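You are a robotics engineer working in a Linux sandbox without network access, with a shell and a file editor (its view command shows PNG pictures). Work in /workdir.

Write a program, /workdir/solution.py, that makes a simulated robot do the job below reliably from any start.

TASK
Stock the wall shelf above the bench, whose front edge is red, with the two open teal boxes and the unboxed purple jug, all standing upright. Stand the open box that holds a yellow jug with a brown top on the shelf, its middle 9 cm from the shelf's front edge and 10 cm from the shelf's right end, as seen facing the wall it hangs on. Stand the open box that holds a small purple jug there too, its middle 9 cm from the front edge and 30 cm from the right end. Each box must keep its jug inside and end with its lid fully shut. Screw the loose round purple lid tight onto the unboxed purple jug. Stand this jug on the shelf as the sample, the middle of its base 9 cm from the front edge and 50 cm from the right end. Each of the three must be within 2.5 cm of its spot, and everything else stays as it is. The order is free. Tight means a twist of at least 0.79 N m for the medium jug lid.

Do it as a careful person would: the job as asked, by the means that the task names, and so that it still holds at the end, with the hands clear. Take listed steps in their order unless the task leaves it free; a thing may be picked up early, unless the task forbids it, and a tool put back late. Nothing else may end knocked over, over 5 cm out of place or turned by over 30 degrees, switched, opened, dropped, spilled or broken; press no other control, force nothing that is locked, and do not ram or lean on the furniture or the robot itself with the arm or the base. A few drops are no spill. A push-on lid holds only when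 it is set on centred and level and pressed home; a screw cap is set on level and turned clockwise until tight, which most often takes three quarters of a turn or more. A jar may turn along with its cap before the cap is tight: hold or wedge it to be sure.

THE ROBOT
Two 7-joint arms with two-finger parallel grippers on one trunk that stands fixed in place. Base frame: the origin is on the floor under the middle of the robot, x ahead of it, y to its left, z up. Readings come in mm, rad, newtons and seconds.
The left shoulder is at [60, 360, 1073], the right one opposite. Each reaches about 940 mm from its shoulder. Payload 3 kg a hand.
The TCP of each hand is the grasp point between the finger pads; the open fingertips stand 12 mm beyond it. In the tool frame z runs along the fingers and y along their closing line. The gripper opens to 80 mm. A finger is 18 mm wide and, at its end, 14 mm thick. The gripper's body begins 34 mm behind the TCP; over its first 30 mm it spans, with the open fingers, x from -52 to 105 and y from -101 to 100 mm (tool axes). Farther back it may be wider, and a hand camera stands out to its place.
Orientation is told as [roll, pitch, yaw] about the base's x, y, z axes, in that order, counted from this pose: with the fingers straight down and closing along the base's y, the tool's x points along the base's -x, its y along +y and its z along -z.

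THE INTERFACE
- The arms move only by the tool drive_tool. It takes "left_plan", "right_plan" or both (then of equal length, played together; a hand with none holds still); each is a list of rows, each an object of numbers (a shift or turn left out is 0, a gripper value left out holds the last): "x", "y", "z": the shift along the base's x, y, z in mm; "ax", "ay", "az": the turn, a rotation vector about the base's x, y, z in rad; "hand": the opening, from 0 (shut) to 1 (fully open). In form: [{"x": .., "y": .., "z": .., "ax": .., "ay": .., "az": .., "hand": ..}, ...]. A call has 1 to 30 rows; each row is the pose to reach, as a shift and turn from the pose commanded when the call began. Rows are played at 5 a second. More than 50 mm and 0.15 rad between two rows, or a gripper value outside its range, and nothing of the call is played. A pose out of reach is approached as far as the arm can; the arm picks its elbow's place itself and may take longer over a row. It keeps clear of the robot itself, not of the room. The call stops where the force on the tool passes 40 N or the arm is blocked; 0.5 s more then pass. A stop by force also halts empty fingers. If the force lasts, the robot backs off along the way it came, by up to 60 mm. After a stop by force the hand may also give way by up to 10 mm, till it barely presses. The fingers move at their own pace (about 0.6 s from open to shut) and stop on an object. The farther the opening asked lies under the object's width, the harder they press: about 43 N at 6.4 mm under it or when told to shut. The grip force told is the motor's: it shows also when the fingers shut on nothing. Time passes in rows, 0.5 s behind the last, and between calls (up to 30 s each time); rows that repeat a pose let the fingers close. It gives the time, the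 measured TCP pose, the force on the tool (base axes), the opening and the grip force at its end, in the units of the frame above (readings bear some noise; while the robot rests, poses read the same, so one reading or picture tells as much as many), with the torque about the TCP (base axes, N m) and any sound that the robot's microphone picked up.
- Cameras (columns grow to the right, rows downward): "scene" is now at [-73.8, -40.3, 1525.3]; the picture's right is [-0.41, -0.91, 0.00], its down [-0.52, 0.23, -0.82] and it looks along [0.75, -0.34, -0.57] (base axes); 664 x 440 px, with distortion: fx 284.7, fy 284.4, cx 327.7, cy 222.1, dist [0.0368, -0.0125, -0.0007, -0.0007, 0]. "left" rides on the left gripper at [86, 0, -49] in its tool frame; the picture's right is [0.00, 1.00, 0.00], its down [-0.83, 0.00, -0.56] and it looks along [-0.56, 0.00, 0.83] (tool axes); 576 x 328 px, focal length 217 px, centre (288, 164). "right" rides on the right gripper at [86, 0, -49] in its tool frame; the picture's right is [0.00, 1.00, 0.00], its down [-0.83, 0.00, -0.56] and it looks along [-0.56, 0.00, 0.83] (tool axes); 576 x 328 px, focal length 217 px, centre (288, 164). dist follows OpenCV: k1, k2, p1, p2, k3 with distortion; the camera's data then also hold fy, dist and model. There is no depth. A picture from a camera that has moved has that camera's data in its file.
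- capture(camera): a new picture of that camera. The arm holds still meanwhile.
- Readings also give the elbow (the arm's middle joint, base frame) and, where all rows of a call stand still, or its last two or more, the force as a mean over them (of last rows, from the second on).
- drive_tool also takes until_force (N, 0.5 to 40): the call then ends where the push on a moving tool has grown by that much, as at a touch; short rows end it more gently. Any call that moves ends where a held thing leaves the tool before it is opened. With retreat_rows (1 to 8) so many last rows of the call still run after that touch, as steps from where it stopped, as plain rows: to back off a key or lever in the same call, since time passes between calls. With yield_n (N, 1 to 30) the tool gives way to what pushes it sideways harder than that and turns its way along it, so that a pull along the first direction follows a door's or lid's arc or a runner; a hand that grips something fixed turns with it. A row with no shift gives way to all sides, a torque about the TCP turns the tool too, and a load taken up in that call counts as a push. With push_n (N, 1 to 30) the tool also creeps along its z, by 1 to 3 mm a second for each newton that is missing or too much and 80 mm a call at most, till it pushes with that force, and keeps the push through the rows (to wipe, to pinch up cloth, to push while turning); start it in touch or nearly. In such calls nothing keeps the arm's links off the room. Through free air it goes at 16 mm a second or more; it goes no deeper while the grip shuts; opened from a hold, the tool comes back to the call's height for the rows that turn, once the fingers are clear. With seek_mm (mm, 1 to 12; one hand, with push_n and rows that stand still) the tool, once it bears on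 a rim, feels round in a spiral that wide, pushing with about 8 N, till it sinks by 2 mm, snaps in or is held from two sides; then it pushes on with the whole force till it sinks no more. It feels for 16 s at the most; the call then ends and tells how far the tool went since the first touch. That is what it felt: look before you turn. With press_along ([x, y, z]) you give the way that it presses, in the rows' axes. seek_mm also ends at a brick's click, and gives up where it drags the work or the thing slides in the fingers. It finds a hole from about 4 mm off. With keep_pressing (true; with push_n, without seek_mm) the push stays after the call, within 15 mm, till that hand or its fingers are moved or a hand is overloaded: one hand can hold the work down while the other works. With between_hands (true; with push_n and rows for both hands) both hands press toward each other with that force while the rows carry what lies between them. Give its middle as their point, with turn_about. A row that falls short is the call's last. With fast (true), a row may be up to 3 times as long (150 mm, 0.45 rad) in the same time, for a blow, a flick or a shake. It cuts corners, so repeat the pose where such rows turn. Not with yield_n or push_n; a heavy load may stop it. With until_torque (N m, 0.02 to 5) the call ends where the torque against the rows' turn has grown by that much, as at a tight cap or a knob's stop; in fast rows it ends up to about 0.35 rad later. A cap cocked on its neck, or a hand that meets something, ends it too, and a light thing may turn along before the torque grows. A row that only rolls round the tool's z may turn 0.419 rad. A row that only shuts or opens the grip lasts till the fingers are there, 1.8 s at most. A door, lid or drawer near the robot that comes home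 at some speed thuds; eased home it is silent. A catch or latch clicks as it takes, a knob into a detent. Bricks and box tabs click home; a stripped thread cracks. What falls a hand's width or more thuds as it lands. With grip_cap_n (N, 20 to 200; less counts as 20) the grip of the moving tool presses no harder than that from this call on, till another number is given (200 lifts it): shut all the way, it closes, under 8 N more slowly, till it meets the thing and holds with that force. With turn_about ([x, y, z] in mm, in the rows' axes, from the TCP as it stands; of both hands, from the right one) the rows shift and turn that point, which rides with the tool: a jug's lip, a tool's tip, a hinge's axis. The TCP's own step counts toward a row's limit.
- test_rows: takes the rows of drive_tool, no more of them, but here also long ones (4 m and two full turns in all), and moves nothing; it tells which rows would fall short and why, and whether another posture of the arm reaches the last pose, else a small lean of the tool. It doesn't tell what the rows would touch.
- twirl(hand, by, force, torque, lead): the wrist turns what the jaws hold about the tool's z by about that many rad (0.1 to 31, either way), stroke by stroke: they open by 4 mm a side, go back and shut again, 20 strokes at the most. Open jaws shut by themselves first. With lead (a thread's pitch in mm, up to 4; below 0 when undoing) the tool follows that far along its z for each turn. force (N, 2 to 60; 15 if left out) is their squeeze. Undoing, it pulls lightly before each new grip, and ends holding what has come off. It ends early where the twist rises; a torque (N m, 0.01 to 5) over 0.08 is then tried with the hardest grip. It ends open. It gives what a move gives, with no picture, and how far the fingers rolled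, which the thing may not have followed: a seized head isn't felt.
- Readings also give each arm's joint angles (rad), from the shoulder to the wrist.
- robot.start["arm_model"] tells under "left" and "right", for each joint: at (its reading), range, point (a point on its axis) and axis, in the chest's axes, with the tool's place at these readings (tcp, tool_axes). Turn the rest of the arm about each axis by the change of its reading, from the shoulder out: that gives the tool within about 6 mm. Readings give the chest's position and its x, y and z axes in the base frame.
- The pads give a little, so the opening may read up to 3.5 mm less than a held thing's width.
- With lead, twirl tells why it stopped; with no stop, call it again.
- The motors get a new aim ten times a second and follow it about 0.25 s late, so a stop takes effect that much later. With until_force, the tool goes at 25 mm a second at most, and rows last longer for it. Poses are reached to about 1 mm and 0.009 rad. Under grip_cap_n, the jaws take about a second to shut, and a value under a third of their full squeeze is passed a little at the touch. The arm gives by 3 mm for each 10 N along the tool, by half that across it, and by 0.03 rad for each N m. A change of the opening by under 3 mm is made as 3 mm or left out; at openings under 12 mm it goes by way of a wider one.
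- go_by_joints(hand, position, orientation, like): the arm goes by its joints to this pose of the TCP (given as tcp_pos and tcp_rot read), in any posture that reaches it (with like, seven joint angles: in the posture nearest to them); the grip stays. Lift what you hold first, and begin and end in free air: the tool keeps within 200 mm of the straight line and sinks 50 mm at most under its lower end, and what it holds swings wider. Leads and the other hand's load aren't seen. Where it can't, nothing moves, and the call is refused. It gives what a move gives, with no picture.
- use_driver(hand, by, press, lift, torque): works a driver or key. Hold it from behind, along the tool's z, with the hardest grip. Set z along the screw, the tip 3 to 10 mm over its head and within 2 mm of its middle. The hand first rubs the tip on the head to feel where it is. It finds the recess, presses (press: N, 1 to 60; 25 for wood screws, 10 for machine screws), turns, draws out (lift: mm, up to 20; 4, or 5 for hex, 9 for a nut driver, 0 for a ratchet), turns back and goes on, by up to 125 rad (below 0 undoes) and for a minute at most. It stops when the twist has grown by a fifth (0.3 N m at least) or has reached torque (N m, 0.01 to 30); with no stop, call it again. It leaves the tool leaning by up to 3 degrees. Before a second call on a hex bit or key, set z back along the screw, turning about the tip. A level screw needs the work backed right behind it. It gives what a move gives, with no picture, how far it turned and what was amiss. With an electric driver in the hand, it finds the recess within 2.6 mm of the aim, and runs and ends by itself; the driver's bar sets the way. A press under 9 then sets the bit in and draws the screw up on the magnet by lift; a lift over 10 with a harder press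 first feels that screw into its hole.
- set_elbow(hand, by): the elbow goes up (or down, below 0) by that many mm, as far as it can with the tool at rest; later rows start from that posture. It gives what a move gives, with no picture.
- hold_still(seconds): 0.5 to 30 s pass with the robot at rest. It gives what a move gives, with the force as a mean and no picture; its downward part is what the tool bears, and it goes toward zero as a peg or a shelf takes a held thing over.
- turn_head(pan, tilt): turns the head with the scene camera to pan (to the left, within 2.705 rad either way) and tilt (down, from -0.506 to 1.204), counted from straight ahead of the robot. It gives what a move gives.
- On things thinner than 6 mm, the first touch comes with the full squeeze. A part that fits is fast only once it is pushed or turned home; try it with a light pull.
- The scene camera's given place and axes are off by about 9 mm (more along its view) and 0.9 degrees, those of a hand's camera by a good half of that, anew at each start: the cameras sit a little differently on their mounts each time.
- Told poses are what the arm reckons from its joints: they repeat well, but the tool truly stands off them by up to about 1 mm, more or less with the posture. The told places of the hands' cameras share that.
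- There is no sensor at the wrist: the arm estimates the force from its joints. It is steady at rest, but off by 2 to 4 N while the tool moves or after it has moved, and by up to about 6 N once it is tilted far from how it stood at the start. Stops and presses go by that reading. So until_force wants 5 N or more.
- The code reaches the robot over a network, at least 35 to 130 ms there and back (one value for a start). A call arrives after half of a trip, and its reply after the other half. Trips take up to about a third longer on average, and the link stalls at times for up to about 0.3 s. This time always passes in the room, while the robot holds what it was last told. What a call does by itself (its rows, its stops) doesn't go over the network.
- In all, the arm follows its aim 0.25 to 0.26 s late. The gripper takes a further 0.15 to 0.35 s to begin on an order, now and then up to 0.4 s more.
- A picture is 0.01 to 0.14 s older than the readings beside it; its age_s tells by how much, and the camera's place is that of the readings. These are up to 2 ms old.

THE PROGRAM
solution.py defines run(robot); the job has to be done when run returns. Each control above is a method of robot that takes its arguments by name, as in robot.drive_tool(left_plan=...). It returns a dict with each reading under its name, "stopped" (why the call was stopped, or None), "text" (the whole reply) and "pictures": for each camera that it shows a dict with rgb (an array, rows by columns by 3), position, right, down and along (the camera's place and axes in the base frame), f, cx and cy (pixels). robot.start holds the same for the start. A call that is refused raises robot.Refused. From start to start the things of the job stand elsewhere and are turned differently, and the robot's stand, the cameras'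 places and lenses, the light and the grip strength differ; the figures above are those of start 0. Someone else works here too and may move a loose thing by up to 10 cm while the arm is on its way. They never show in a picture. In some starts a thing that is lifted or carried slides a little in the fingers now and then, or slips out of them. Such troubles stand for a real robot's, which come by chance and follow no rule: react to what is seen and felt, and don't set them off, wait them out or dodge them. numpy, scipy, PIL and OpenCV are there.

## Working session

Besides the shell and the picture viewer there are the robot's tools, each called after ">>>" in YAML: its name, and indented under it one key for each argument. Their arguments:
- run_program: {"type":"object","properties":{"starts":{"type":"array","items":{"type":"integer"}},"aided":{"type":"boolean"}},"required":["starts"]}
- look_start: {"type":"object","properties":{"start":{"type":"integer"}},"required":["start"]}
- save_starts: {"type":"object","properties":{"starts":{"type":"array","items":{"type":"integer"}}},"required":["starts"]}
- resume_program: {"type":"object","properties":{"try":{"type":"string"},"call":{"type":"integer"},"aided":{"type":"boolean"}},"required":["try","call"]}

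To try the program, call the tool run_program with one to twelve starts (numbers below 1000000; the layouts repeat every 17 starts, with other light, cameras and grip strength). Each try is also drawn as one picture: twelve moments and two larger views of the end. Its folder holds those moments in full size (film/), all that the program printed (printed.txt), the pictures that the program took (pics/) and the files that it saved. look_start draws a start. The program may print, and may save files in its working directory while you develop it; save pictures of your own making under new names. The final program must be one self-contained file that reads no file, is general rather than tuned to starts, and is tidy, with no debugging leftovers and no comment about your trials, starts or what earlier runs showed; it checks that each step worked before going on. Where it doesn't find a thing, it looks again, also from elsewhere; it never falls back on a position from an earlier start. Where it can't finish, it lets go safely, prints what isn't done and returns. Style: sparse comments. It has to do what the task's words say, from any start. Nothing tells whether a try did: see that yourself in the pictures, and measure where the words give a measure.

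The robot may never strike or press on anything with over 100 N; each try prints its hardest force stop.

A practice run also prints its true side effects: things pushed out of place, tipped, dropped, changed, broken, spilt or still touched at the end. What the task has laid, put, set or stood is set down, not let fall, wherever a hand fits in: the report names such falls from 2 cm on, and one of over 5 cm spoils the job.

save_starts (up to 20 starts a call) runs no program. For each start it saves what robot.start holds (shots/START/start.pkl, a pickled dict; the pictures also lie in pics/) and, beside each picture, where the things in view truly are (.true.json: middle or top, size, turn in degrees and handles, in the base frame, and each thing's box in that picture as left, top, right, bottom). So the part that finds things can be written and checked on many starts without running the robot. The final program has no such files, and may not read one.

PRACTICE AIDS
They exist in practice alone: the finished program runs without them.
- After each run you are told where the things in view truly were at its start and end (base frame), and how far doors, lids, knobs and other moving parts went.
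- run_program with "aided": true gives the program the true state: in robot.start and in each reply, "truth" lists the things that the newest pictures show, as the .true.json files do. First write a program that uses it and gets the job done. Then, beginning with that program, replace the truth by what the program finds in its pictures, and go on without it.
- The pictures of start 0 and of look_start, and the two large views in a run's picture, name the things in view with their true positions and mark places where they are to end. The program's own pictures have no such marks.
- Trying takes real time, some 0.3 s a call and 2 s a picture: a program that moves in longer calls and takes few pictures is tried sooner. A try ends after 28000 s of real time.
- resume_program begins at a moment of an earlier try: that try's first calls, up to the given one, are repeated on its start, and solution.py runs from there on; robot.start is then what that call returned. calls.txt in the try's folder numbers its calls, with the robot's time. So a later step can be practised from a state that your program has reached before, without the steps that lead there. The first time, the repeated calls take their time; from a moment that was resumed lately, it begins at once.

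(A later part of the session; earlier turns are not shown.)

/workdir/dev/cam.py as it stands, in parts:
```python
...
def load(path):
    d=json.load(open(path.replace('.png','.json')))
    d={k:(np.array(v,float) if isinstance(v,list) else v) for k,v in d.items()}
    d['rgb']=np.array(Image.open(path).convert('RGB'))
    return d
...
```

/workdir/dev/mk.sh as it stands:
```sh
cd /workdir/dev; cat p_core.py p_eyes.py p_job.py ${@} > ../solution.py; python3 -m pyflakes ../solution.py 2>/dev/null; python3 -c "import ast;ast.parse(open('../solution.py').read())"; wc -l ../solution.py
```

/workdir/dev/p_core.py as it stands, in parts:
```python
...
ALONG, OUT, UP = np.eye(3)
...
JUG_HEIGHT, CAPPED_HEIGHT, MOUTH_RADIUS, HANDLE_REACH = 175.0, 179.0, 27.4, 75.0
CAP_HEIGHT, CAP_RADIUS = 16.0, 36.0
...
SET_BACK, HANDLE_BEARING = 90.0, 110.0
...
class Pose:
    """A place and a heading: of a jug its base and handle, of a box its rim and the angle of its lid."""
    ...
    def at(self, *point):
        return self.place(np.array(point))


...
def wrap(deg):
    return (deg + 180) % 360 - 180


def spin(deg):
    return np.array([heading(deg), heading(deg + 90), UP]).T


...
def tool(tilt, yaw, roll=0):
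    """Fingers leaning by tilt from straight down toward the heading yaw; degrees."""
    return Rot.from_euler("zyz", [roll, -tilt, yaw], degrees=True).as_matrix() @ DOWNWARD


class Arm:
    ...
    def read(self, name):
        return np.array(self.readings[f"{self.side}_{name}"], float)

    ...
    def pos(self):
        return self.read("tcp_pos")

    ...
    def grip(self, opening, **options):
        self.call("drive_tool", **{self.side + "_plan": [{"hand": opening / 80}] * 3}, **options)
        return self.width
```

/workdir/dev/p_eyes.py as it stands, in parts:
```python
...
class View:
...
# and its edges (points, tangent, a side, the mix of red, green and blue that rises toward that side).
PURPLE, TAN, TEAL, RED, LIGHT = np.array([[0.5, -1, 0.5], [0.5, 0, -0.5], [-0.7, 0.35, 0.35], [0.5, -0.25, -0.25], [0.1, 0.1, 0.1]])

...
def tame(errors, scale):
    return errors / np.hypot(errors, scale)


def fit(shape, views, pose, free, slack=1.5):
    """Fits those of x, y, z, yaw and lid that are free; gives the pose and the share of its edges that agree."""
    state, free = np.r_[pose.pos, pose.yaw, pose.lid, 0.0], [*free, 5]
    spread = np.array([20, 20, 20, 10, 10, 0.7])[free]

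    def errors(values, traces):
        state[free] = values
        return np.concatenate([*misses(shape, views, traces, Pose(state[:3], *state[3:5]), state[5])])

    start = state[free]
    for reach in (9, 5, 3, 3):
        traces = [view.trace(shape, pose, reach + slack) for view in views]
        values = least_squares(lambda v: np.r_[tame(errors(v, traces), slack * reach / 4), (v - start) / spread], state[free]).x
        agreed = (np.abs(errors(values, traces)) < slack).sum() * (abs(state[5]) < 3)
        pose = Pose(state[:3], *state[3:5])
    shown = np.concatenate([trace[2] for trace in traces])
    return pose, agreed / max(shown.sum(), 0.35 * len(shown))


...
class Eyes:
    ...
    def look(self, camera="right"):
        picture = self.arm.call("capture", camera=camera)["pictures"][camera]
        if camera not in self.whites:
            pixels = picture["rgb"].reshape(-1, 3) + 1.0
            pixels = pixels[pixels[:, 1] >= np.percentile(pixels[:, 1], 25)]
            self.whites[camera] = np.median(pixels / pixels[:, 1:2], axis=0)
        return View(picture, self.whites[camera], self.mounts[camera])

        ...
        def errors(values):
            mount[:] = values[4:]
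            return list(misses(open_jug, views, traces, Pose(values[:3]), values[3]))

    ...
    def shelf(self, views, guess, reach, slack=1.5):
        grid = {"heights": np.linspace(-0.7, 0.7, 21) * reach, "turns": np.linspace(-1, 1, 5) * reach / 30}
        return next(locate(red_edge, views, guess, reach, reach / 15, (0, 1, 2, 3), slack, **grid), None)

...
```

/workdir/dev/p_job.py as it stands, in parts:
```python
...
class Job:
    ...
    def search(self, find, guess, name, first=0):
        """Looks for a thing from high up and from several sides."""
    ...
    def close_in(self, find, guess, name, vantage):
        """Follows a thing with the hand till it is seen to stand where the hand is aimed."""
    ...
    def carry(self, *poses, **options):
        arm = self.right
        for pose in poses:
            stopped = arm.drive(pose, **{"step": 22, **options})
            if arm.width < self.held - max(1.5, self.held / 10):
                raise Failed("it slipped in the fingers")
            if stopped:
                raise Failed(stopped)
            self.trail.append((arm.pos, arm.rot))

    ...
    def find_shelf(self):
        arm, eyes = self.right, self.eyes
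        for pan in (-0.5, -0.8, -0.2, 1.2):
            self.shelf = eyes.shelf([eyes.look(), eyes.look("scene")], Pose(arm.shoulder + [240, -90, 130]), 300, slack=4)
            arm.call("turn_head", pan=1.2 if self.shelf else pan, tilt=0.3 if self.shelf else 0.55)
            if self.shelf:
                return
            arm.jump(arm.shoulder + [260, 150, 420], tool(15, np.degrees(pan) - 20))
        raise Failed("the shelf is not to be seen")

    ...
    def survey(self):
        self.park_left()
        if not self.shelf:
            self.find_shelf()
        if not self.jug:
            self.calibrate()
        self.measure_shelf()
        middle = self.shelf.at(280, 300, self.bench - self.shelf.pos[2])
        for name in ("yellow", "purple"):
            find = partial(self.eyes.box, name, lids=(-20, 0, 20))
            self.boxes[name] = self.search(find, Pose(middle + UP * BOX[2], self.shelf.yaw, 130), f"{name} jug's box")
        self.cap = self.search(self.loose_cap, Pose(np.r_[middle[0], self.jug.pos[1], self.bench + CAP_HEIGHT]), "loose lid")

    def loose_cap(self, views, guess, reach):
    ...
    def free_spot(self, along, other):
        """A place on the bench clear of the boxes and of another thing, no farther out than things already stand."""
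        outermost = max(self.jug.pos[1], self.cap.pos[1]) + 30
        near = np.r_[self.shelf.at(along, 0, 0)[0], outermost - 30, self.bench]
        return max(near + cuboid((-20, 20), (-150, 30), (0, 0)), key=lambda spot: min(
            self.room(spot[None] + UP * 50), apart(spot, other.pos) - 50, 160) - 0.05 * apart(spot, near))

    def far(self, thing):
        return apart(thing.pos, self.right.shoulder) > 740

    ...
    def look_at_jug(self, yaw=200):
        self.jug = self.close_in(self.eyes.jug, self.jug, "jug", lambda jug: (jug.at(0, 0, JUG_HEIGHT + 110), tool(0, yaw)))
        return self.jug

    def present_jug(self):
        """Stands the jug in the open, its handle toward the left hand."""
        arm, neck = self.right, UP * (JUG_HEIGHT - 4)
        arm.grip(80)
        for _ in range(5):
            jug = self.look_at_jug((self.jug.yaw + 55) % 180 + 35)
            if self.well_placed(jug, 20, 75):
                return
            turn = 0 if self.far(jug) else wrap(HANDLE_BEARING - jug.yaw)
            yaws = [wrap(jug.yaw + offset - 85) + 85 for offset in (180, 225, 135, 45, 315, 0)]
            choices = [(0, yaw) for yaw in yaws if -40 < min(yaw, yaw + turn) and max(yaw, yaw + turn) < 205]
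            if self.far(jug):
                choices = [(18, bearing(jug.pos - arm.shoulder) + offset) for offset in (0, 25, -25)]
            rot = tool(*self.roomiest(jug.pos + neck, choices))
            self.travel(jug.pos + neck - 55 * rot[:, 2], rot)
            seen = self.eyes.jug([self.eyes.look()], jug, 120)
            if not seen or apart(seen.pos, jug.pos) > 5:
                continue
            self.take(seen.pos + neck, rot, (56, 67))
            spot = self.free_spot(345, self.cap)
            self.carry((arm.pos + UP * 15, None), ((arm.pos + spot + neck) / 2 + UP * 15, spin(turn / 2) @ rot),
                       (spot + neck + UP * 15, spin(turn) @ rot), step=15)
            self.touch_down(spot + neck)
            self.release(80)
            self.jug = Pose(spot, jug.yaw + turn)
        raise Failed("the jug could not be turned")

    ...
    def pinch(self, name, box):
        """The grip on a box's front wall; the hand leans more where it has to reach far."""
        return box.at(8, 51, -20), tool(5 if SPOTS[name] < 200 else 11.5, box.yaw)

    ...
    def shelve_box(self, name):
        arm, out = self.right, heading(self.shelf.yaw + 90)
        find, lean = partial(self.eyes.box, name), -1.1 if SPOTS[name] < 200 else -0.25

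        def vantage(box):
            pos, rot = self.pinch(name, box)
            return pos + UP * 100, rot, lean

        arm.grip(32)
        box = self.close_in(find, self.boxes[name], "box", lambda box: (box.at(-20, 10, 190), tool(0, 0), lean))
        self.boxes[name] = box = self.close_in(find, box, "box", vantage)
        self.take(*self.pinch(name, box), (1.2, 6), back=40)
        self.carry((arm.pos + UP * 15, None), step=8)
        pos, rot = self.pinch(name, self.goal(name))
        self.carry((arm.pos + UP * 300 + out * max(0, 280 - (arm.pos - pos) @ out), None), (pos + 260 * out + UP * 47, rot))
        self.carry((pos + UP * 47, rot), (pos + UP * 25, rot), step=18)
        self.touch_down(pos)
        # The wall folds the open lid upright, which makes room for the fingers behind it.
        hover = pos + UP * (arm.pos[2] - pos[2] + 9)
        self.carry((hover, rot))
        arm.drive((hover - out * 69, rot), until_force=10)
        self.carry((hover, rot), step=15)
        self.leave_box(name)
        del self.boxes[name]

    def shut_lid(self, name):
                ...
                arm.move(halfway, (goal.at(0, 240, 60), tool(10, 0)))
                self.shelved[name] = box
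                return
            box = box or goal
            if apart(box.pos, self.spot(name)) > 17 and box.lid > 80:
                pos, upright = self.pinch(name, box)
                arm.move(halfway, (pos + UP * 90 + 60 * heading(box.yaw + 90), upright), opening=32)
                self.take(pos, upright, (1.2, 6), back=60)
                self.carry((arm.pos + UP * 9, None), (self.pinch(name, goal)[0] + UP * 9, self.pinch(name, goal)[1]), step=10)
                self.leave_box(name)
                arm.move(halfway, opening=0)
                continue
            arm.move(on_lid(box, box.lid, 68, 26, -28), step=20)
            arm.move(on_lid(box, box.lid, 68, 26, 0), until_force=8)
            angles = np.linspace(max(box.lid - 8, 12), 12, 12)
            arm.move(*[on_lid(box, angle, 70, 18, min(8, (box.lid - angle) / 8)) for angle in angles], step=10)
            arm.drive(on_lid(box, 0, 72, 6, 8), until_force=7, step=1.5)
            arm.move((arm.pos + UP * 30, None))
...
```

```bash
cd /workdir/dev; python3 - <<'E'
s=open('p_job.py').read()
def rep(a,b):
    global s
    assert s.count(a)==1,(s.count(a),a)
    s=s.replace(a,b)
rep('''            if arm.width < self.held - max(1.5, self.held / 10):''','''            if arm.width > self.held + 1.5:
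                arm.grip(0)
            if arm.width < self.held - max(1.5, self.held / 10):''')
rep("UP * (JUG_HEIGHT - 4)","UP * (JUG_HEIGHT - 3)")
rep("turn = 0 if self.far(jug) else wrap(HANDLE_BEARING - jug.yaw)","turn = 0 if self.far(jug) else np.clip(wrap(HANDLE_BEARING - jug.yaw), -120, 120)")
rep('''            spot = self.free_spot(345, self.cap)
            self.carry((arm.pos + UP * 15, None), ((arm.pos + spot + neck) / 2 + UP * 15, spin(turn / 2) @ rot),
                       (spot + neck + UP * 15, spin(turn) @ rot), step=15)
''','''            spot, lift = self.free_spot(345, self.cap), UP * 19
            self.carry((arm.pos + lift, None), ((arm.pos + spot + neck) / 2 + lift, spin(turn / 2) @ rot),
                       (spot + neck + lift, spin(turn) @ rot), step=15)
''')
rep('''        self.jug = self.close_in(self.eyes.jug, self.jug, "jug", lambda jug: (jug.at(0, 0, JUG_HEIGHT + 110), tool(0, yaw)))
''','''        self.jug = self.close_in(self.eyes.jug, self.jug, "jug",
                                 lambda jug: (jug.at(0, 0, JUG_HEIGHT + 110), tool(0, yaw)))
''')
rep('''            jug = self.look_at_jug((self.jug.yaw + 55) % 180 + 35)
''','''            side_on = (self.jug.yaw + 55) % 180 + 35
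            jug = self.look_at_jug(side_on)
''')
rep('''                self.carry((arm.pos + UP * 9, None), (self.pinch(name, goal)[0] + UP * 9, self.pinch(name, goal)[1]), step=10)
''','''                pos, upright = self.pinch(name, goal)
                self.carry((arm.pos + UP * 9, None), (pos + UP * 9, upright), step=10)
''')
rep('''        self.cap = self.search(self.loose_cap, Pose(np.r_[middle[0], self.jug.pos[1], self.bench + CAP_HEIGHT]), "loose lid")
''','''        beside_jug = Pose([middle[0], self.jug.pos[1], self.bench + CAP_HEIGHT])
        self.cap = self.search(self.loose_cap, beside_jug, "loose lid")
''')
rep('''            self.shelf = eyes.shelf([eyes.look(), eyes.look("scene")], Pose(arm.shoulder + [240, -90, 130]), 300, slack=4)
''','''            views = [eyes.look(), eyes.look("scene")]
            self.shelf = eyes.shelf(views, Pose(arm.shoulder + [240, -90, 130]), 300, slack=4)
''')
rep('''        self.carry((arm.pos + UP * 300 + out * max(0, 280 - (arm.pos - pos) @ out), None), (pos + 260 * out + UP * 47, rot))
''','''        clear_of_shelf = out * max(0, 280 - (arm.pos - pos) @ out)
        self.carry((arm.pos + UP * 300 + clear_of_shelf, None), (pos + 260 * out + UP * 47, rot))
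''')
open('p_job.py','w').write(s)
s=open('p_eyes.py').read()
rep("PURPLE, TAN, TEAL, RED, LIGHT = np.array([[0.5, -1, 0.5], [0.5, 0, -0.5], [-0.7, 0.35, 0.35], [0.5, -0.25, -0.25], [0.1, 0.1, 0.1]])",
    "PURPLE, TAN, TEAL, RED = np.array([[0.5, -1, 0.5], [0.5, 0, -0.5], [-0.7, 0.35, 0.35], [0.5, -0.25, -0.25]])")
open('p_eyes.py','w').write(s)
s=open('p_core.py').read()
s='''"""Caps the purple jug, then stands it and the two boxes on the wall shelf and shuts the boxes.

Lengths are in mm and angles in degrees. The shelf's frame has its origin at the right end of
the front edge, x along that edge and y out from the wall.
"""
'''+s
open('p_core.py','w').write(s)
E
sh mk.sh; cd ..; python3 -m pyflakes solution.py; awk 'length>125{print FILENAME": "FNR": "length}' solution.py; python3 - <<'E'
import re,ast
s=open('/workdir/solution.py').read(); t=ast.parse(s)
names=[n.name for n in ast.walk(t) if isinstance(n,(ast.FunctionDef,ast.ClassDef))]+[x.id for n in t.body if isinstance(n,ast.Assign) for x in ast.walk(n.targets[0]) if isinstance(x,ast.Name)]+[a.asname or a.name for n in t.body if isinstance(n,(ast.Import,ast.ImportFrom)) for a in n.names]
print([n for n in names if len(re.findall(r'\b'+n+r'\b',s))<2])
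E
grep -n "open(\|import " solution.py
```

```text
971 ../solution.py
solution.py: 345: 128
['run']
6:from contextlib import suppress
7:from functools import partial
8:from itertools import product
10:import cv2
11:import numpy as np
12:from scipy.ndimage import gaussian_filter1d, map_coordinates
13:from scipy.optimize import least_squares
14:from scipy.spatial.transform import Rotation as Rot
python3.13: No module named pyflakes
```

```bash
cd /workdir/dev; python3 - <<'E'
s=open('p_eyes.py').read()
a='''        values = least_squares(lambda v: np.r_[tame(errors(v, traces), slack * reach / 4), (v - start) / spread], state[free]).x
'''
assert a in s
s=s.replace(a,'''        scale = slack * reach / 4
        values = least_squares(lambda v: np.r_[tame(errors(v, traces), scale), (v - start) / spread], state[free]).x
''')
open('p_eyes.py','w').write(s)
E
sh mk.sh; cd ..; python3 -c "import solution"; rm -rf __pycache__
```

```text
972 ../solution.py
```

>>> run_program:
  starts: [101,102,103,104,105,106,107,108,109,110,111,112]

```text
start 101: the program ran to its end; ended at 341 s after 209 calls; force stops 0; side effects: none; picture: runs/021_start101/film.png
truly, at the start (base frame, mm): small jug box middle [680.0, -200.0, 916.0], turned -180.0 degrees; display shelf top [695.0, -555.0, 1200.0], turned 90.0 degrees; small jug box lid middle [680.0, -288.0, 1053.0], turned to 133.7 degrees (shut 0.0, open 170.0); small jug box middle [420.0, -200.0, 916.0], turned -180.0 degrees; small jug box lid middle [420.0, -288.0, 1053.0], turned to 133.7 degrees (shut 0.0, open 170.0); medium vacuum jug middle [635.0, -51.0, 907.0], turned -180.0 degrees
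truly, at the end (base frame, mm): small jug box middle [577.0, -529.0, 1296.0], turned 180.0 degrees; display shelf top [695.0, -555.0, 1200.0], turned 90.0 degrees; small jug box lid middle [577.0, -528.0, 1391.0], turned to -0.0 degrees (shut 0.0, open 170.0); small jug box middle [376.0, -530.0, 1296.0], turned 179.0 degrees; small jug box lid middle [376.0, -529.0, 1391.0], turned to -0.0 degrees (shut 0.0, open 170.0); medium vacuum jug middle [773.0, -518.0, 1287.0], turned 97.0 degrees; small jug lid middle [392.0, -530.0, 1348.0], turned 179.0 degrees; small vacuum jug middle [375.0, -530.0, 1278.0], turned 179.0 degrees; small jug lid middle [593.0, -529.0, 1348.0], turned 180.0 degrees; small vacuum jug middle [576.0, -529.0, 1278.0], turned 180.0 degrees
truly, parts that move: small jug box lid turns from 0 (shut) to 170 (open) degrees: 133.7 at the start, 133.3 to 133.7 on the way, 133.3 at the end; small jug box lid turns from 0 (shut) to 170 (open) degrees: 133.7 at the start, 133.7 to 133.7 on the way, 133.7 at the end; shopping basket right handle turns from 90 (shut) to -12 (open) degrees: 90 at the start, 90 to 90 on the way, 90 at the end; small jug box lid turns from 0 (shut) to 170 (open) degrees: 133.2 at the start, 133.2 to 133.2 on the way, 133.2 at the end; small jug box lid turns from 0 (shut) to 170 (open) degrees: 133 at the start, 133 to 133 on the way, 133 at the end; small jug box lid turns from 0 (shut) to 170 (open) degrees: 132.9 at the start, 132.9 to 132.9 on the way, 132.9 at the end; small jug box lid turns from 0 (shut) to 170 (open) degrees: 132.8 at the start, 132.8 to 132.8 on the way, 132.8 at the end; small jug box lid turns from 0 (shut) to 170 (open) degrees: 132.7 at the start, 132.7 to 132.7 on the way, 132.7 at the end
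Done.

start 102: the program ran to its end; ended at 338 s after 201 calls; force stops 0; side effects: none; picture: runs/021_start102/film.png
truly, at the start (base frame, mm): small jug box middle [680.0, -200.0, 916.0], turned -180.0 degrees; display shelf top [695.0, -555.0, 1200.0], turned 90.0 degrees; small jug box lid middle [680.0, -288.0, 1053.0], turned to 133.7 degrees (shut 0.0, open 170.0); small jug box middle [420.0, -200.0, 916.0], turned -180.0 degrees; small jug box lid middle [420.0, -288.0, 1053.0], turned to 133.7 degrees (shut 0.0, open 170.0); medium vacuum jug middle [612.0, -34.0, 907.0], turned -180.0 degrees
truly, at the end (base frame, mm): small jug box middle [576.0, -530.0, 1296.0], turned 179.0 degrees; display shelf top [695.0, -555.0, 1200.0], turned 90.0 degrees; small jug box lid middle [576.0, -529.0, 1391.0], turned to -0.0 degrees (shut 0.0, open 170.0); small jug box middle [376.0, -530.0, 1296.0], turned 180.0 degrees; small jug box lid middle [376.0, -528.0, 1391.0], turned to -0.0 degrees (shut 0.0, open 170.0); medium vacuum jug middle [774.0, -521.0, 1287.0], turned 93.0 degrees; small jug lid middle [391.0, -530.0, 1348.0], turned 180.0 degrees; small vacuum jug middle [375.0, -530.0, 1278.0], turned 180.0 degrees; small jug lid middle [591.0, -531.0, 1348.0], turned 179.0 degrees; small vacuum jug middle [575.0, -531.0, 1278.0], turned 179.0 degrees
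truly, parts that move: small jug box lid turns from 0 (shut) to 170 (open) degrees: 133.7 at the start, 133.7 to 133.7 on the way, 133.7 at the end; small jug box lid turns from 0 (shut) to 170 (open) degrees: 133.7 at the start, 133.7 to 133.7 on the way, 133.7 at the end; shopping basket right handle turns from 90 (shut) to -12 (open) degrees: 90 at the start, 90 to 90 on the way, 90 at the end; small jug box lid turns from 0 (shut) to 170 (open) degrees: 133 at the start, 133 to 133 on the way, 133 at the end; small jug box lid turns from 0 (shut) to 170 (open) degrees: 133 at the start, 133 to 133 on the way, 133 at the end; small jug box lid turns from 0 (shut) to 170 (open) degrees: 132.8 at the start, 132.8 to 132.8 on the way, 132.8 at the end; small jug box lid turns from 0 (shut) to 170 (open) degrees: 132.7 at the start, 132.7 to 132.7 on the way, 132.7 at the end; small jug box lid turns from 0 (shut) to 170 (open) degrees: 132.5 at the start, 132.5 to 132.5 on the way, 132.5 at the end
Done.

start 103: the program ran to its end; ended at 370 s after 222 calls; force stops 0; side effects: none; picture: runs/021_start103/film.png
truly, at the start (base frame, mm): small jug box middle [680.0, -200.0, 916.0], turned 180.0 degrees; display shelf top [695.0, -555.0, 1200.0], turned 90.0 degrees; small jug box lid middle [680.0, -288.0, 1053.0], turned to 133.7 degrees (shut 0.0, open 170.0); small jug box middle [420.0, -200.0, 916.0], turned 180.0 degrees; small jug box lid middle [420.0, -288.0, 1053.0], turned to 133.7 degrees (shut 0.0, open 170.0); medium vacuum jug middle [588.0, -20.0, 907.0], turned -180.0 degrees
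truly, at the end (base frame, mm): small jug box middle [578.0, -532.0, 1296.0], turned 179.0 degrees; display shelf top [695.0, -555.0, 1200.0], turned 90.0 degrees; small jug box lid middle [578.0, -531.0, 1391.0], turned to -0.0 degrees (shut 0.0, open 170.0); small jug box middle [375.0, -531.0, 1296.0], turned 179.0 degrees; small jug box lid middle [376.0, -530.0, 1391.0], turned to -0.0 degrees (shut 0.0, open 170.0); medium vacuum jug middle [774.0, -521.0, 1287.0], turned 92.0 degrees; small jug lid middle [391.0, -531.0, 1348.0], turned 179.0 degrees; small vacuum jug middle [375.0, -531.0, 1278.0], turned 179.0 degrees; small jug lid middle [593.0, -533.0, 1348.0], turned 179.0 degrees; small vacuum jug middle [577.0, -532.0, 1278.0], turned 179.0 degrees
truly, parts that move: small jug box lid turns from 0 (shut) to 170 (open) degrees: 133.7 at the start, 133.7 to 133.7 on the way, 133.7 at the end; small jug box lid turns from 0 (shut) to 170 (open) degrees: 133.7 at the start, 133.7 to 133.7 on the way, 133.7 at the end; shopping basket right handle turns from 90 (shut) to -12 (open) degrees: 90 at the start, 90 to 90 on the way, 90 at the end; small jug box lid turns from 0 (shut) to 170 (open) degrees: 133.1 at the start, 133.1 to 133.1 on the way, 133.1 at the end; small jug box lid turns from 0 (shut) to 170 (open) degrees: 133 at the start, 133 to 133 on the way, 133 at the end; small jug box lid turns from 0 (shut) to 170 (open) degrees: 132.8 at the start, 132.8 to 132.8 on the way, 132.8 at the end; small jug box lid turns from 0 (shut) to 170 (open) degrees: 132.7 at the start, 132.7 to 132.7 on the way, 132.7 at the end; small jug box lid turns from 0 (shut) to 170 (open) degrees: 132.6 at the start, 132.6 to 132.6 on the way, 132.6 at the end
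Done.

start 104: the program ran to its end; ended at 336 s after 198 calls; force stops 0; side effects: none; picture: runs/021_start104/film.png
truly, at the start (base frame, mm): small jug box middle [680.0, -250.0, 916.0], turned -180.0 degrees; display shelf top [695.0, -605.0, 1200.0], turned 90.0 degrees; small jug box lid middle [680.0, -338.0, 1053.0], turned to 133.7 degrees (shut 0.0, open 170.0); small jug box middle [420.0, -250.0, 916.0], turned -180.0 degrees; small jug box lid middle [420.0, -338.0, 1053.0], turned to 133.7 degrees (shut 0.0, open 170.0); medium vacuum jug middle [617.0, -120.0, 907.0], turned -180.0 degrees
truly, at the end (base frame, mm): small jug box middle [579.0, -578.0, 1296.0], turned 179.0 degrees; display shelf top [695.0, -605.0, 1200.0], turned 90.0 degrees; small jug box lid middle [579.0, -577.0, 1391.0], turned to -0.0 degrees (shut 0.0, open 170.0); small jug box middle [377.0, -578.0, 1296.0], turned 179.0 degrees; small jug box lid middle [377.0, -577.0, 1391.0], turned to -0.0 degrees (shut 0.0, open 170.0); medium vacuum jug middle [775.0, -568.0, 1287.0], turned 94.0 degrees; small jug lid middle [392.0, -578.0, 1348.0], turned 179.0 degrees; small vacuum jug middle [376.0, -578.0, 1278.0], turned 179.0 degrees; small jug lid middle [594.0, -579.0, 1348.0], turned 179.0 degrees; small vacuum jug middle [578.0, -578.0, 1278.0], turned 179.0 degrees
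truly, parts that move: small jug box lid turns from 0 (shut) to 170 (open) degrees: 133.7 at the start, 133.7 to 133.7 on the way, 133.7 at the end; small jug box lid turns from 0 (shut) to 170 (open) degrees: 133.7 at the start, 133.3 to 133.7 on the way, 133.3 at the end; shopping basket right handle turns from 90 (shut) to -12 (open) degrees: 90 at the start, 90 to 90 on the way, 90 at the end; small jug box lid turns from 0 (shut) to 170 (open) degrees: 132.1 at the start, 132.1 to 132.1 on the way, 132.1 at the end; small jug box lid turns from 0 (shut) to 170 (open) degrees: 132.1 at the start, 132.1 to 132.1 on the way, 132.1 at the end; small jug box lid turns from 0 (shut) to 170 (open) degrees: 131.9 at the start, 131.9 to 131.9 on the way, 131.9 at the end; small jug box lid turns from 0 (shut) to 170 (open) degrees: 131.8 at the start, 131.8 to 131.8 on the way, 131.8 at the end; small jug box lid turns from 0 (shut) to 170 (open) degrees: 131.6 at the start, 131.6 to 131.6 on the way, 131.6 at the end
Done.

start 105: the program ran to its end; ended at 334 s after 197 calls; force stops 0; side effects: none; picture: runs/021_start105/film.png
truly, at the start (base frame, mm): small jug box middle [680.0, -300.0, 916.0], turned -180.0 degrees; display shelf top [695.0, -655.0, 1200.0], turned 90.0 degrees; small jug box lid middle [680.0, -388.0, 1053.0], turned to 133.7 degrees (shut 0.0, open 170.0); small jug box middle [420.0, -300.0, 916.0], turned -180.0 degrees; small jug box lid middle [420.0, -388.0, 1053.0], turned to 133.7 degrees (shut 0.0, open 170.0); medium vacuum jug middle [611.0, -143.0, 907.0], turned -180.0 degrees
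truly, at the end (base frame, mm): small jug box middle [578.0, -629.0, 1296.0], turned 180.0 degrees; small jug box lid middle [578.0, -628.0, 1391.0], turned to -0.0 degrees (shut 0.0, open 170.0); small jug box middle [378.0, -628.0, 1296.0], turned 179.0 degrees; small jug box lid middle [378.0, -627.0, 1391.0], turned to -0.0 degrees (shut 0.0, open 170.0); medium vacuum jug middle [775.0, -617.0, 1287.0], turned 94.0 degrees; small jug lid middle [394.0, -628.0, 1348.0], turned 179.0 degrees; small vacuum jug middle [377.0, -628.0, 1278.0], turned 179.0 degrees; small jug lid middle [594.0, -628.0, 1348.0], turned 180.0 degrees; small vacuum jug middle [577.0, -628.0, 1278.0], turned 180.0 degrees
truly, parts that move: small jug box lid turns from 0 (shut) to 170 (open) degrees: 133.7 at the start, 133.7 to 133.7 on the way, 133.7 at the end; small jug box lid turns from 0 (shut) to 170 (open) degrees: 133.7 at the start, 133.7 to 133.7 on the way, 133.7 at the end; shopping basket right handle turns from 90 (shut) to -12 (open) degrees: 90 at the start, 90 to 90 on the way, 90 at the end; small jug box lid turns from 0 (shut) to 170 (open) degrees: 131.5 at the start, 131.5 to 131.5 on the way, 131.5 at the end; small jug box lid turns from 0 (shut) to 170 (open) degrees: 131.5 at the start, 131.5 to 131.5 on the way, 131.5 at the end; small jug box lid turns from 0 (shut) to 170 (open) degrees: 131.3 at the start, 131.3 to 131.3 on the way, 131.3 at the end; small jug box lid turns from 0 (shut) to 170 (open) degrees: 131.2 at the start, 131.2 to 131.2 on the way, 131.2 at the end; small jug box lid turns from 0 (shut) to 170 (open) degrees: 131 at the start, 131 to 131 on the way, 131 at the end
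Done.

start 106: the program ran to its end; ended at 330 s after 197 calls; force stops 0; side effects: none; picture: runs/021_start106/film.png
truly, at the start (base frame, mm): small jug box middle [680.0, -350.0, 916.0], turned 180.0 degrees; display shelf top [695.0, -705.0, 1200.0], turned 90.0 degrees; small jug box lid middle [680.0, -438.0, 1053.0], turned to 133.7 degrees (shut 0.0, open 170.0); small jug box middle [420.0, -350.0, 916.0], turned 180.0 degrees; small jug box lid middle [420.0, -438.0, 1053.0], turned to 133.7 degrees (shut 0.0, open 170.0); medium vacuum jug middle [622.0, -178.0, 907.0], turned -180.0 degrees
truly, at the end (base frame, mm): small jug box middle [578.0, -678.0, 1296.0], turned 180.0 degrees; small jug box lid middle [578.0, -677.0, 1391.0], turned to -0.0 degrees (shut 0.0, open 170.0); small jug box middle [374.0, -678.0, 1296.0], turned 179.0 degrees; small jug box lid middle [374.0, -677.0, 1391.0], turned to -0.0 degrees (shut 0.0, open 170.0); medium vacuum jug middle [774.0, -668.0, 1287.0], turned 94.0 degrees; small jug lid middle [389.0, -678.0, 1348.0], turned 179.0 degrees; small vacuum jug middle [373.0, -678.0, 1278.0], turned 179.0 degrees; small jug lid middle [594.0, -679.0, 1348.0], turned 180.0 degrees; small vacuum jug middle [577.0, -678.0, 1278.0], turned 180.0 degrees
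truly, parts that move: small jug box lid turns from 0 (shut) to 170 (open) degrees: 133.7 at the start, 132.3 to 133.7 on the way, 132.3 at the end; small jug box lid turns from 0 (shut) to 170 (open) degrees: 133.7 at the start, 133 to 133.7 on the way, 133 at the end; shopping basket right handle turns from 90 (shut) to -12 (open) degrees: 90 at the start, 90 to 90 on the way, 90 at the end; small jug box lid turns from 0 (shut) to 170 (open) degrees: 132.1 at the start, 132.1 to 132.1 on the way, 132.1 at the end; small jug box lid turns from 0 (shut) to 170 (open) degrees: 132 at the start, 132 to 132 on the way, 132 at the end; small jug box lid turns from 0 (shut) to 170 (open) degrees: 131.8 at the start, 131.8 to 131.8 on the way, 131.8 at the end; small jug box lid turns from 0 (shut) to 170 (open) degrees: 131.7 at the start, 131.7 to 131.7 on the way, 131.7 at the end; small jug box lid turns from 0 (shut) to 170 (open) degrees: 131.6 at the start, 131.6 to 131.6 on the way, 131.6 at the end
Done.

start 107: the program ran to its end; ended at 364 s after 218 calls; force stops 0; side effects: none; picture: runs/021_start107/film.png
truly, at the start (base frame, mm): small jug box middle [680.0, -250.0, 916.0], turned -180.0 degrees; display shelf top [695.0, -605.0, 1200.0], turned 90.0 degrees; small jug box lid middle [680.0, -338.0, 1053.0], turned to 133.7 degrees (shut 0.0, open 170.0); small jug box middle [420.0, -250.0, 916.0], turned -180.0 degrees; small jug box lid middle [420.0, -338.0, 1053.0], turned to 133.7 degrees (shut 0.0, open 170.0); medium vacuum jug middle [626.0, -116.0, 907.0], turned -180.0 degrees
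truly, at the end (base frame, mm): small jug box middle [573.0, -579.0, 1296.0], turned 178.0 degrees; display shelf top [695.0, -605.0, 1200.0], turned 90.0 degrees; small jug box lid middle [573.0, -578.0, 1391.0], turned to -0.0 degrees (shut 0.0, open 170.0); small jug box middle [375.0, -578.0, 1296.0], turned 177.0 degrees; small jug box lid middle [375.0, -577.0, 1391.0], turned to -0.0 degrees (shut 0.0, open 170.0); medium vacuum jug middle [774.0, -567.0, 1287.0], turned 94.0 degrees; small jug lid middle [390.0, -578.0, 1348.0], turned 177.0 degrees; small vacuum jug middle [374.0, -578.0, 1278.0], turned 177.0 degrees; small jug lid middle [589.0, -581.0, 1348.0], turned 178.0 degrees; small vacuum jug middle [573.0, -580.0, 1278.0], turned 178.0 degrees
truly, parts that move: small jug box lid turns from 0 (shut) to 170 (open) degrees: 133.7 at the start, 133.7 to 133.7 on the way, 133.7 at the end; small jug box lid turns from 0 (shut) to 170 (open) degrees: 133.7 at the start, 133.3 to 133.7 on the way, 133.3 at the end; shopping basket right handle turns from 90 (shut) to -12 (open) degrees: 90 at the start, 90 to 90 on the way, 90 at the end; small jug box lid turns from 0 (shut) to 170 (open) degrees: 132.9 at the start, 132.9 to 132.9 on the way, 132.9 at the end; small jug box lid turns from 0 (shut) to 170 (open) degrees: 132.8 at the start, 132.8 to 132.8 on the way, 132.8 at the end; small jug box lid turns from 0 (shut) to 170 (open) degrees: 132.6 at the start, 132.6 to 132.6 on the way, 132.6 at the end; small jug box lid turns from 0 (shut) to 170 (open) degrees: 132.5 at the start, 132.5 to 132.5 on the way, 132.5 at the end; small jug box lid turns from 0 (shut) to 170 (open) degrees: 132.4 at the start, 132.4 to 132.4 on the way, 132.4 at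 the end
Done.

start 108: the program ran to its end; ended at 360 s after 210 calls; force stops 0; side effects: none; picture: runs/021_start108/film.png
truly, at the start (base frame, mm): small jug box middle [680.0, -300.0, 916.0], turned 180.0 degrees; display shelf top [695.0, -655.0, 1200.0], turned 90.0 degrees; small jug box lid middle [680.0, -388.0, 1053.0], turned to 133.7 degrees (shut 0.0, open 170.0); small jug box middle [420.0, -300.0, 916.0], turned 180.0 degrees; small jug box lid middle [420.0, -388.0, 1053.0], turned to 133.7 degrees (shut 0.0, open 170.0); medium vacuum jug middle [649.0, -181.0, 907.0], turned -180.0 degrees
truly, at the end (base frame, mm): small jug box middle [578.0, -631.0, 1296.0], turned 180.0 degrees; display shelf top [695.0, -655.0, 1200.0], turned 90.0 degrees; small jug box lid middle [578.0, -630.0, 1391.0], turned to -0.0 degrees (shut 0.0, open 170.0); small jug box middle [378.0, -630.0, 1296.0], turned 180.0 degrees; small jug box lid middle [378.0, -629.0, 1391.0], turned to -0.0 degrees (shut 0.0, open 170.0); medium vacuum jug middle [773.0, -618.0, 1287.0], turned 92.0 degrees; small jug lid middle [393.0, -630.0, 1348.0], turned 180.0 degrees; small vacuum jug middle [377.0, -630.0, 1278.0], turned 180.0 degrees; small jug lid middle [593.0, -631.0, 1348.0], turned 180.0 degrees; small vacuum jug middle [577.0, -631.0, 1278.0], turned 180.0 degrees
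truly, parts that move: small jug box lid turns from 0 (shut) to 170 (open) degrees: 133.7 at the start, 133.7 to 133.7 on the way, 133.7 at the end; small jug box lid turns from 0 (shut) to 170 (open) degrees: 133.7 at the start, 133.7 to 133.7 on the way, 133.7 at the end; shopping basket right handle turns from 90 (shut) to -12 (open) degrees: 90 at the start, 90 to 90 on the way, 90 at the end; small jug box lid turns from 0 (shut) to 170 (open) degrees: 133.2 at the start, 133.2 to 133.2 on the way, 133.2 at the end; small jug box lid turns from 0 (shut) to 170 (open) degrees: 133.2 at the start, 133.2 to 133.2 on the way, 133.2 at the end; small jug box lid turns from 0 (shut) to 170 (open) degrees: 133 at the start, 133 to 133 on the way, 133 at the end; small jug box lid turns from 0 (shut) to 170 (open) degrees: 132.9 at the start, 132.9 to 132.9 on the way, 132.9 at the end; small jug box lid turns from 0 (shut) to 170 (open) degrees: 132.7 at the start, 132.7 to 132.7 on the way, 132.7 at the end
Done.

start 109: the program ran to its end; ended at 360 s after 214 calls; force stops 0; side effects: none; picture: runs/021_start109/film.png
truly, at the start (base frame, mm): small jug box middle [680.0, -200.0, 916.0], turned 180.0 degrees; display shelf top [695.0, -555.0, 1200.0], turned 90.0 degrees; small jug box lid middle [680.0, -288.0, 1053.0], turned to 133.7 degrees (shut 0.0, open 170.0); small jug box middle [420.0, -200.0, 916.0], turned 180.0 degrees; small jug box lid middle [420.0, -288.0, 1053.0], turned to 133.7 degrees (shut 0.0, open 170.0); medium vacuum jug middle [653.0, -50.0, 907.0], turned -180.0 degrees
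truly, at the end (base frame, mm): small jug box middle [578.0, -528.0, 1296.0], turned 179.0 degrees; display shelf top [695.0, -555.0, 1200.0], turned 90.0 degrees; small jug box lid middle [578.0, -527.0, 1391.0], turned to -0.0 degrees (shut 0.0, open 170.0); small jug box middle [374.0, -528.0, 1296.0], turned 179.0 degrees; small jug box lid middle [374.0, -527.0, 1391.0], turned to -0.0 degrees (shut 0.0, open 170.0); medium vacuum jug middle [764.0, -522.0, 1287.0], turned 134.0 degrees; small jug lid middle [390.0, -528.0, 1348.0], turned 179.0 degrees; small vacuum jug middle [373.0, -528.0, 1278.0], turned 179.0 degrees; small jug lid middle [594.0, -528.0, 1348.0], turned 179.0 degrees; small vacuum jug middle [578.0, -528.0, 1278.0], turned 179.0 degrees
truly, parts that move: small jug box lid turns from 0 (shut) to 170 (open) degrees: 133.7 at the start, 133.7 to 133.7 on the way, 133.7 at the end; small jug box lid turns from 0 (shut) to 170 (open) degrees: 133.7 at the start, 133.7 to 133.7 on the way, 133.7 at the end; shopping basket right handle turns from 90 (shut) to -12 (open) degrees: 90 at the start, 90 to 90 on the way, 90 at the end; small jug box lid turns from 0 (shut) to 170 (open) degrees: 132 at the start, 132 to 132 on the way, 132 at the end; small jug box lid turns from 0 (shut) to 170 (open) degrees: 132 at the start, 132 to 132 on the way, 132 at the end; small jug box lid turns from 0 (shut) to 170 (open) degrees: 131.8 at the start, 131.8 to 131.8 on the way, 131.8 at the end; small jug box lid turns from 0 (shut) to 170 (open) degrees: 131.7 at the start, 131.7 to 131.7 on the way, 131.7 at the end; small jug box lid turns from 0 (shut) to 170 (open) degrees: 131.5 at the start, 131.5 to 131.5 on the way, 131.5 at the end
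Done.

start 110: the program ran to its end; ended at 335 s after 201 calls; force stops 0; side effects: none; picture: runs/021_start110/film.png
truly, at the start (base frame, mm): small jug box middle [680.0, -250.0, 916.0], turned 180.0 degrees; display shelf top [695.0, -605.0, 1200.0], turned 90.0 degrees; small jug box lid middle [680.0, -338.0, 1053.0], turned to 133.7 degrees (shut 0.0, open 170.0); small jug box middle [420.0, -250.0, 916.0], turned 180.0 degrees; small jug box lid middle [420.0, -338.0, 1053.0], turned to 133.7 degrees (shut 0.0, open 170.0); medium vacuum jug middle [602.0, -84.0, 907.0], turned -180.0 degrees
truly, at the end (base frame, mm): small jug box middle [577.0, -579.0, 1296.0], turned 179.0 degrees; display shelf top [695.0, -605.0, 1200.0], turned 90.0 degrees; small jug box lid middle [577.0, -578.0, 1391.0], turned to -0.0 degrees (shut 0.0, open 170.0); small jug box middle [375.0, -578.0, 1296.0], turned 179.0 degrees; small jug box lid middle [375.0, -577.0, 1391.0], turned to -0.0 degrees (shut 0.0, open 170.0); medium vacuum jug middle [774.0, -571.0, 1287.0], turned 93.0 degrees; small jug lid middle [391.0, -579.0, 1348.0], turned 179.0 degrees; small vacuum jug middle [375.0, -578.0, 1278.0], turned 179.0 degrees; small jug lid middle [592.0, -579.0, 1348.0], turned 179.0 degrees; small vacuum jug middle [576.0, -579.0, 1278.0], turned 179.0 degrees
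truly, parts that move: small jug box lid turns from 0 (shut) to 170 (open) degrees: 133.7 at the start, 133.7 to 133.7 on the way, 133.7 at the end; small jug box lid turns from 0 (shut) to 170 (open) degrees: 133.7 at the start, 133.7 to 133.7 on the way, 133.7 at the end; shopping basket right handle turns from 90 (shut) to -12 (open) degrees: 90 at the start, 90 to 90 on the way, 90 at the end; small jug box lid turns from 0 (shut) to 170 (open) degrees: 132.4 at the start, 132.4 to 132.4 on the way, 132.4 at the end; small jug box lid turns from 0 (shut) to 170 (open) degrees: 132.3 at the start, 132.3 to 132.3 on the way, 132.3 at the end; small jug box lid turns from 0 (shut) to 170 (open) degrees: 132.2 at the start, 132.2 to 132.2 on the way, 132.2 at the end; small jug box lid turns from 0 (shut) to 170 (open) degrees: 132 at the start, 132 to 132 on the way, 132 at the end; small jug box lid turns from 0 (shut) to 170 (open) degrees: 131.9 at the start, 131.9 to 131.9 on the way, 131.9 at the end
Done.

start 111: the program ran to its end; ended at 336 s after 201 calls; force stops 0; side effects: none; picture: runs/021_start111/film.png
truly, at the start (base frame, mm): small jug box middle [680.0, -300.0, 916.0], turned -180.0 degrees; display shelf top [695.0, -655.0, 1200.0], turned 90.0 degrees; small jug box lid middle [680.0, -388.0, 1053.0], turned to 133.7 degrees (shut 0.0, open 170.0); small jug box middle [420.0, -300.0, 916.0], turned -180.0 degrees; small jug box lid middle [420.0, -388.0, 1053.0], turned to 133.7 degrees (shut 0.0, open 170.0); medium vacuum jug middle [600.0, -178.0, 907.0], turned -180.0 degrees
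truly, at the end (base frame, mm): small jug box middle [579.0, -627.0, 1296.0], turned 177.0 degrees; display shelf top [695.0, -655.0, 1200.0], turned 90.0 degrees; small jug box lid middle [579.0, -625.0, 1391.0], turned to -0.0 degrees (shut 0.0, open 170.0); small jug box middle [375.0, -626.0, 1296.0], turned 177.0 degrees; small jug box lid middle [376.0, -625.0, 1391.0], turned to -0.0 degrees (shut 0.0, open 170.0); medium vacuum jug middle [774.0, -620.0, 1287.0], turned 91.0 degrees; small jug lid middle [391.0, -627.0, 1348.0], turned 177.0 degrees; small vacuum jug middle [375.0, -626.0, 1278.0], turned 177.0 degrees; small jug lid middle [595.0, -627.0, 1348.0], turned 177.0 degrees; small vacuum jug middle [578.0, -627.0, 1278.0], turned 177.0 degrees
truly, parts that move: small jug box lid turns from 0 (shut) to 170 (open) degrees: 133.7 at the start, 133.4 to 133.7 on the way, 133.4 at the end; small jug box lid turns from 0 (shut) to 170 (open) degrees: 133.7 at the start, 133.6 to 133.7 on the way, 133.6 at the end; shopping basket right handle turns from 90 (shut) to -12 (open) degrees: 90 at the start, 90 to 90 on the way, 90 at the end; small jug box lid turns from 0 (shut) to 170 (open) degrees: 133.3 at the start, 133.3 to 133.3 on the way, 133.3 at the end; small jug box lid turns from 0 (shut) to 170 (open) degrees: 133.2 at the start, 133.2 to 133.2 on the way, 133.2 at the end; small jug box lid turns from 0 (shut) to 170 (open) degrees: 133.1 at the start, 133.1 to 133.1 on the way, 133.1 at the end; small jug box lid turns from 0 (shut) to 170 (open) degrees: 132.9 at the start, 132.9 to 132.9 on the way, 132.9 at the end; small jug box lid turns from 0 (shut) to 170 (open) degrees: 132.8 at the start, 132.8 to 132.8 on the way, 132.8 at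 the end
Done.

start 112: the program ran to its end; ended at 348 s after 207 calls; force stops 0; side effects: none; picture: runs/021_start112/film.png
truly, at the start (base frame, mm): small jug box middle [680.0, -300.0, 916.0], turned -180.0 degrees; display shelf top [695.0, -655.0, 1200.0], turned 90.0 degrees; small jug box lid middle [680.0, -388.0, 1053.0], turned to 133.7 degrees (shut 0.0, open 170.0); small jug box middle [420.0, -300.0, 916.0], turned -180.0 degrees; small jug box lid middle [420.0, -388.0, 1053.0], turned to 133.7 degrees (shut 0.0, open 170.0); medium vacuum jug middle [598.0, -106.0, 907.0], turned -180.0 degrees
truly, at the end (base frame, mm): small jug box middle [580.0, -629.0, 1296.0], turned 179.0 degrees; display shelf top [695.0, -655.0, 1200.0], turned 90.0 degrees; small jug box lid middle [580.0, -628.0, 1391.0], turned to -0.0 degrees (shut 0.0, open 170.0); small jug box middle [375.0, -629.0, 1296.0], turned 179.0 degrees; small jug box lid middle [375.0, -628.0, 1391.0], turned to -0.0 degrees (shut 0.0, open 170.0); medium vacuum jug middle [772.0, -619.0, 1287.0], turned 97.0 degrees; small jug lid middle [390.0, -630.0, 1348.0], turned 179.0 degrees; small vacuum jug middle [374.0, -629.0, 1278.0], turned 179.0 degrees; small jug lid middle [595.0, -629.0, 1348.0], turned 179.0 degrees; small vacuum jug middle [579.0, -629.0, 1278.0], turned 179.0 degrees
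truly, parts that move: small jug box lid turns from 0 (shut) to 170 (open) degrees: 133.7 at the start, 132.9 to 133.7 on the way, 132.9 at the end; small jug box lid turns from 0 (shut) to 170 (open) degrees: 133.7 at the start, 133.3 to 133.7 on the way, 133.3 at the end; shopping basket right handle turns from 90 (shut) to -12 (open) degrees: 90 at the start, 90 to 90 on the way, 90 at the end; small jug box lid turns from 0 (shut) to 170 (open) degrees: 132.8 at the start, 132.8 to 132.8 on the way, 132.8 at the end; small jug box lid turns from 0 (shut) to 170 (open) degrees: 132.7 at the start, 132.7 to 132.7 on the way, 132.7 at the end; small jug box lid turns from 0 (shut) to 170 (open) degrees: 132.6 at the start, 132.6 to 132.6 on the way, 132.6 at the end; small jug box lid turns from 0 (shut) to 170 (open) degrees: 132.4 at the start, 132.4 to 132.4 on the way, 132.4 at the end; small jug box lid turns from 0 (shut) to 170 (open) degrees: 132.3 at the start, 132.3 to 132.3 on the way, 132.3 at the end
Done.
```

```bash
cd /workdir; python3 - <<'E'
from PIL import Image, ImageDraw; import numpy as np,glob,json
rows=[]
for s in range(101,113):
    fs=sorted(glob.glob('runs/021_start%d/pics/*_right.png'%s)); J=[json.load(open(f.replace('.png','.json'))) for f in fs]
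    jug=[f for f,j in zip(fs,J) if j['position'][2]>1300 and j['position'][0]>600][-1]
    pur=[f for f,j in zip(fs,J) if j['position'][2]>1400 and 350<j['position'][0]<520][-1]
    im=np.hstack([np.array(Image.open(f).convert('RGB').resize((300,171))) for f in (jug,pur,fs[-1])])
    im=Image.fromarray(np.clip(im*1.5,0,255).astype('uint8')); ImageDraw.Draw(im).text((3,3),str(s),fill='yellow'); rows.append(np.array(im))
Image.fromarray(np.hstack([np.vstack(rows[:6]),np.vstack(rows[6:])])).save('/tmp/o.png')
E
```

```text
(no output)
```

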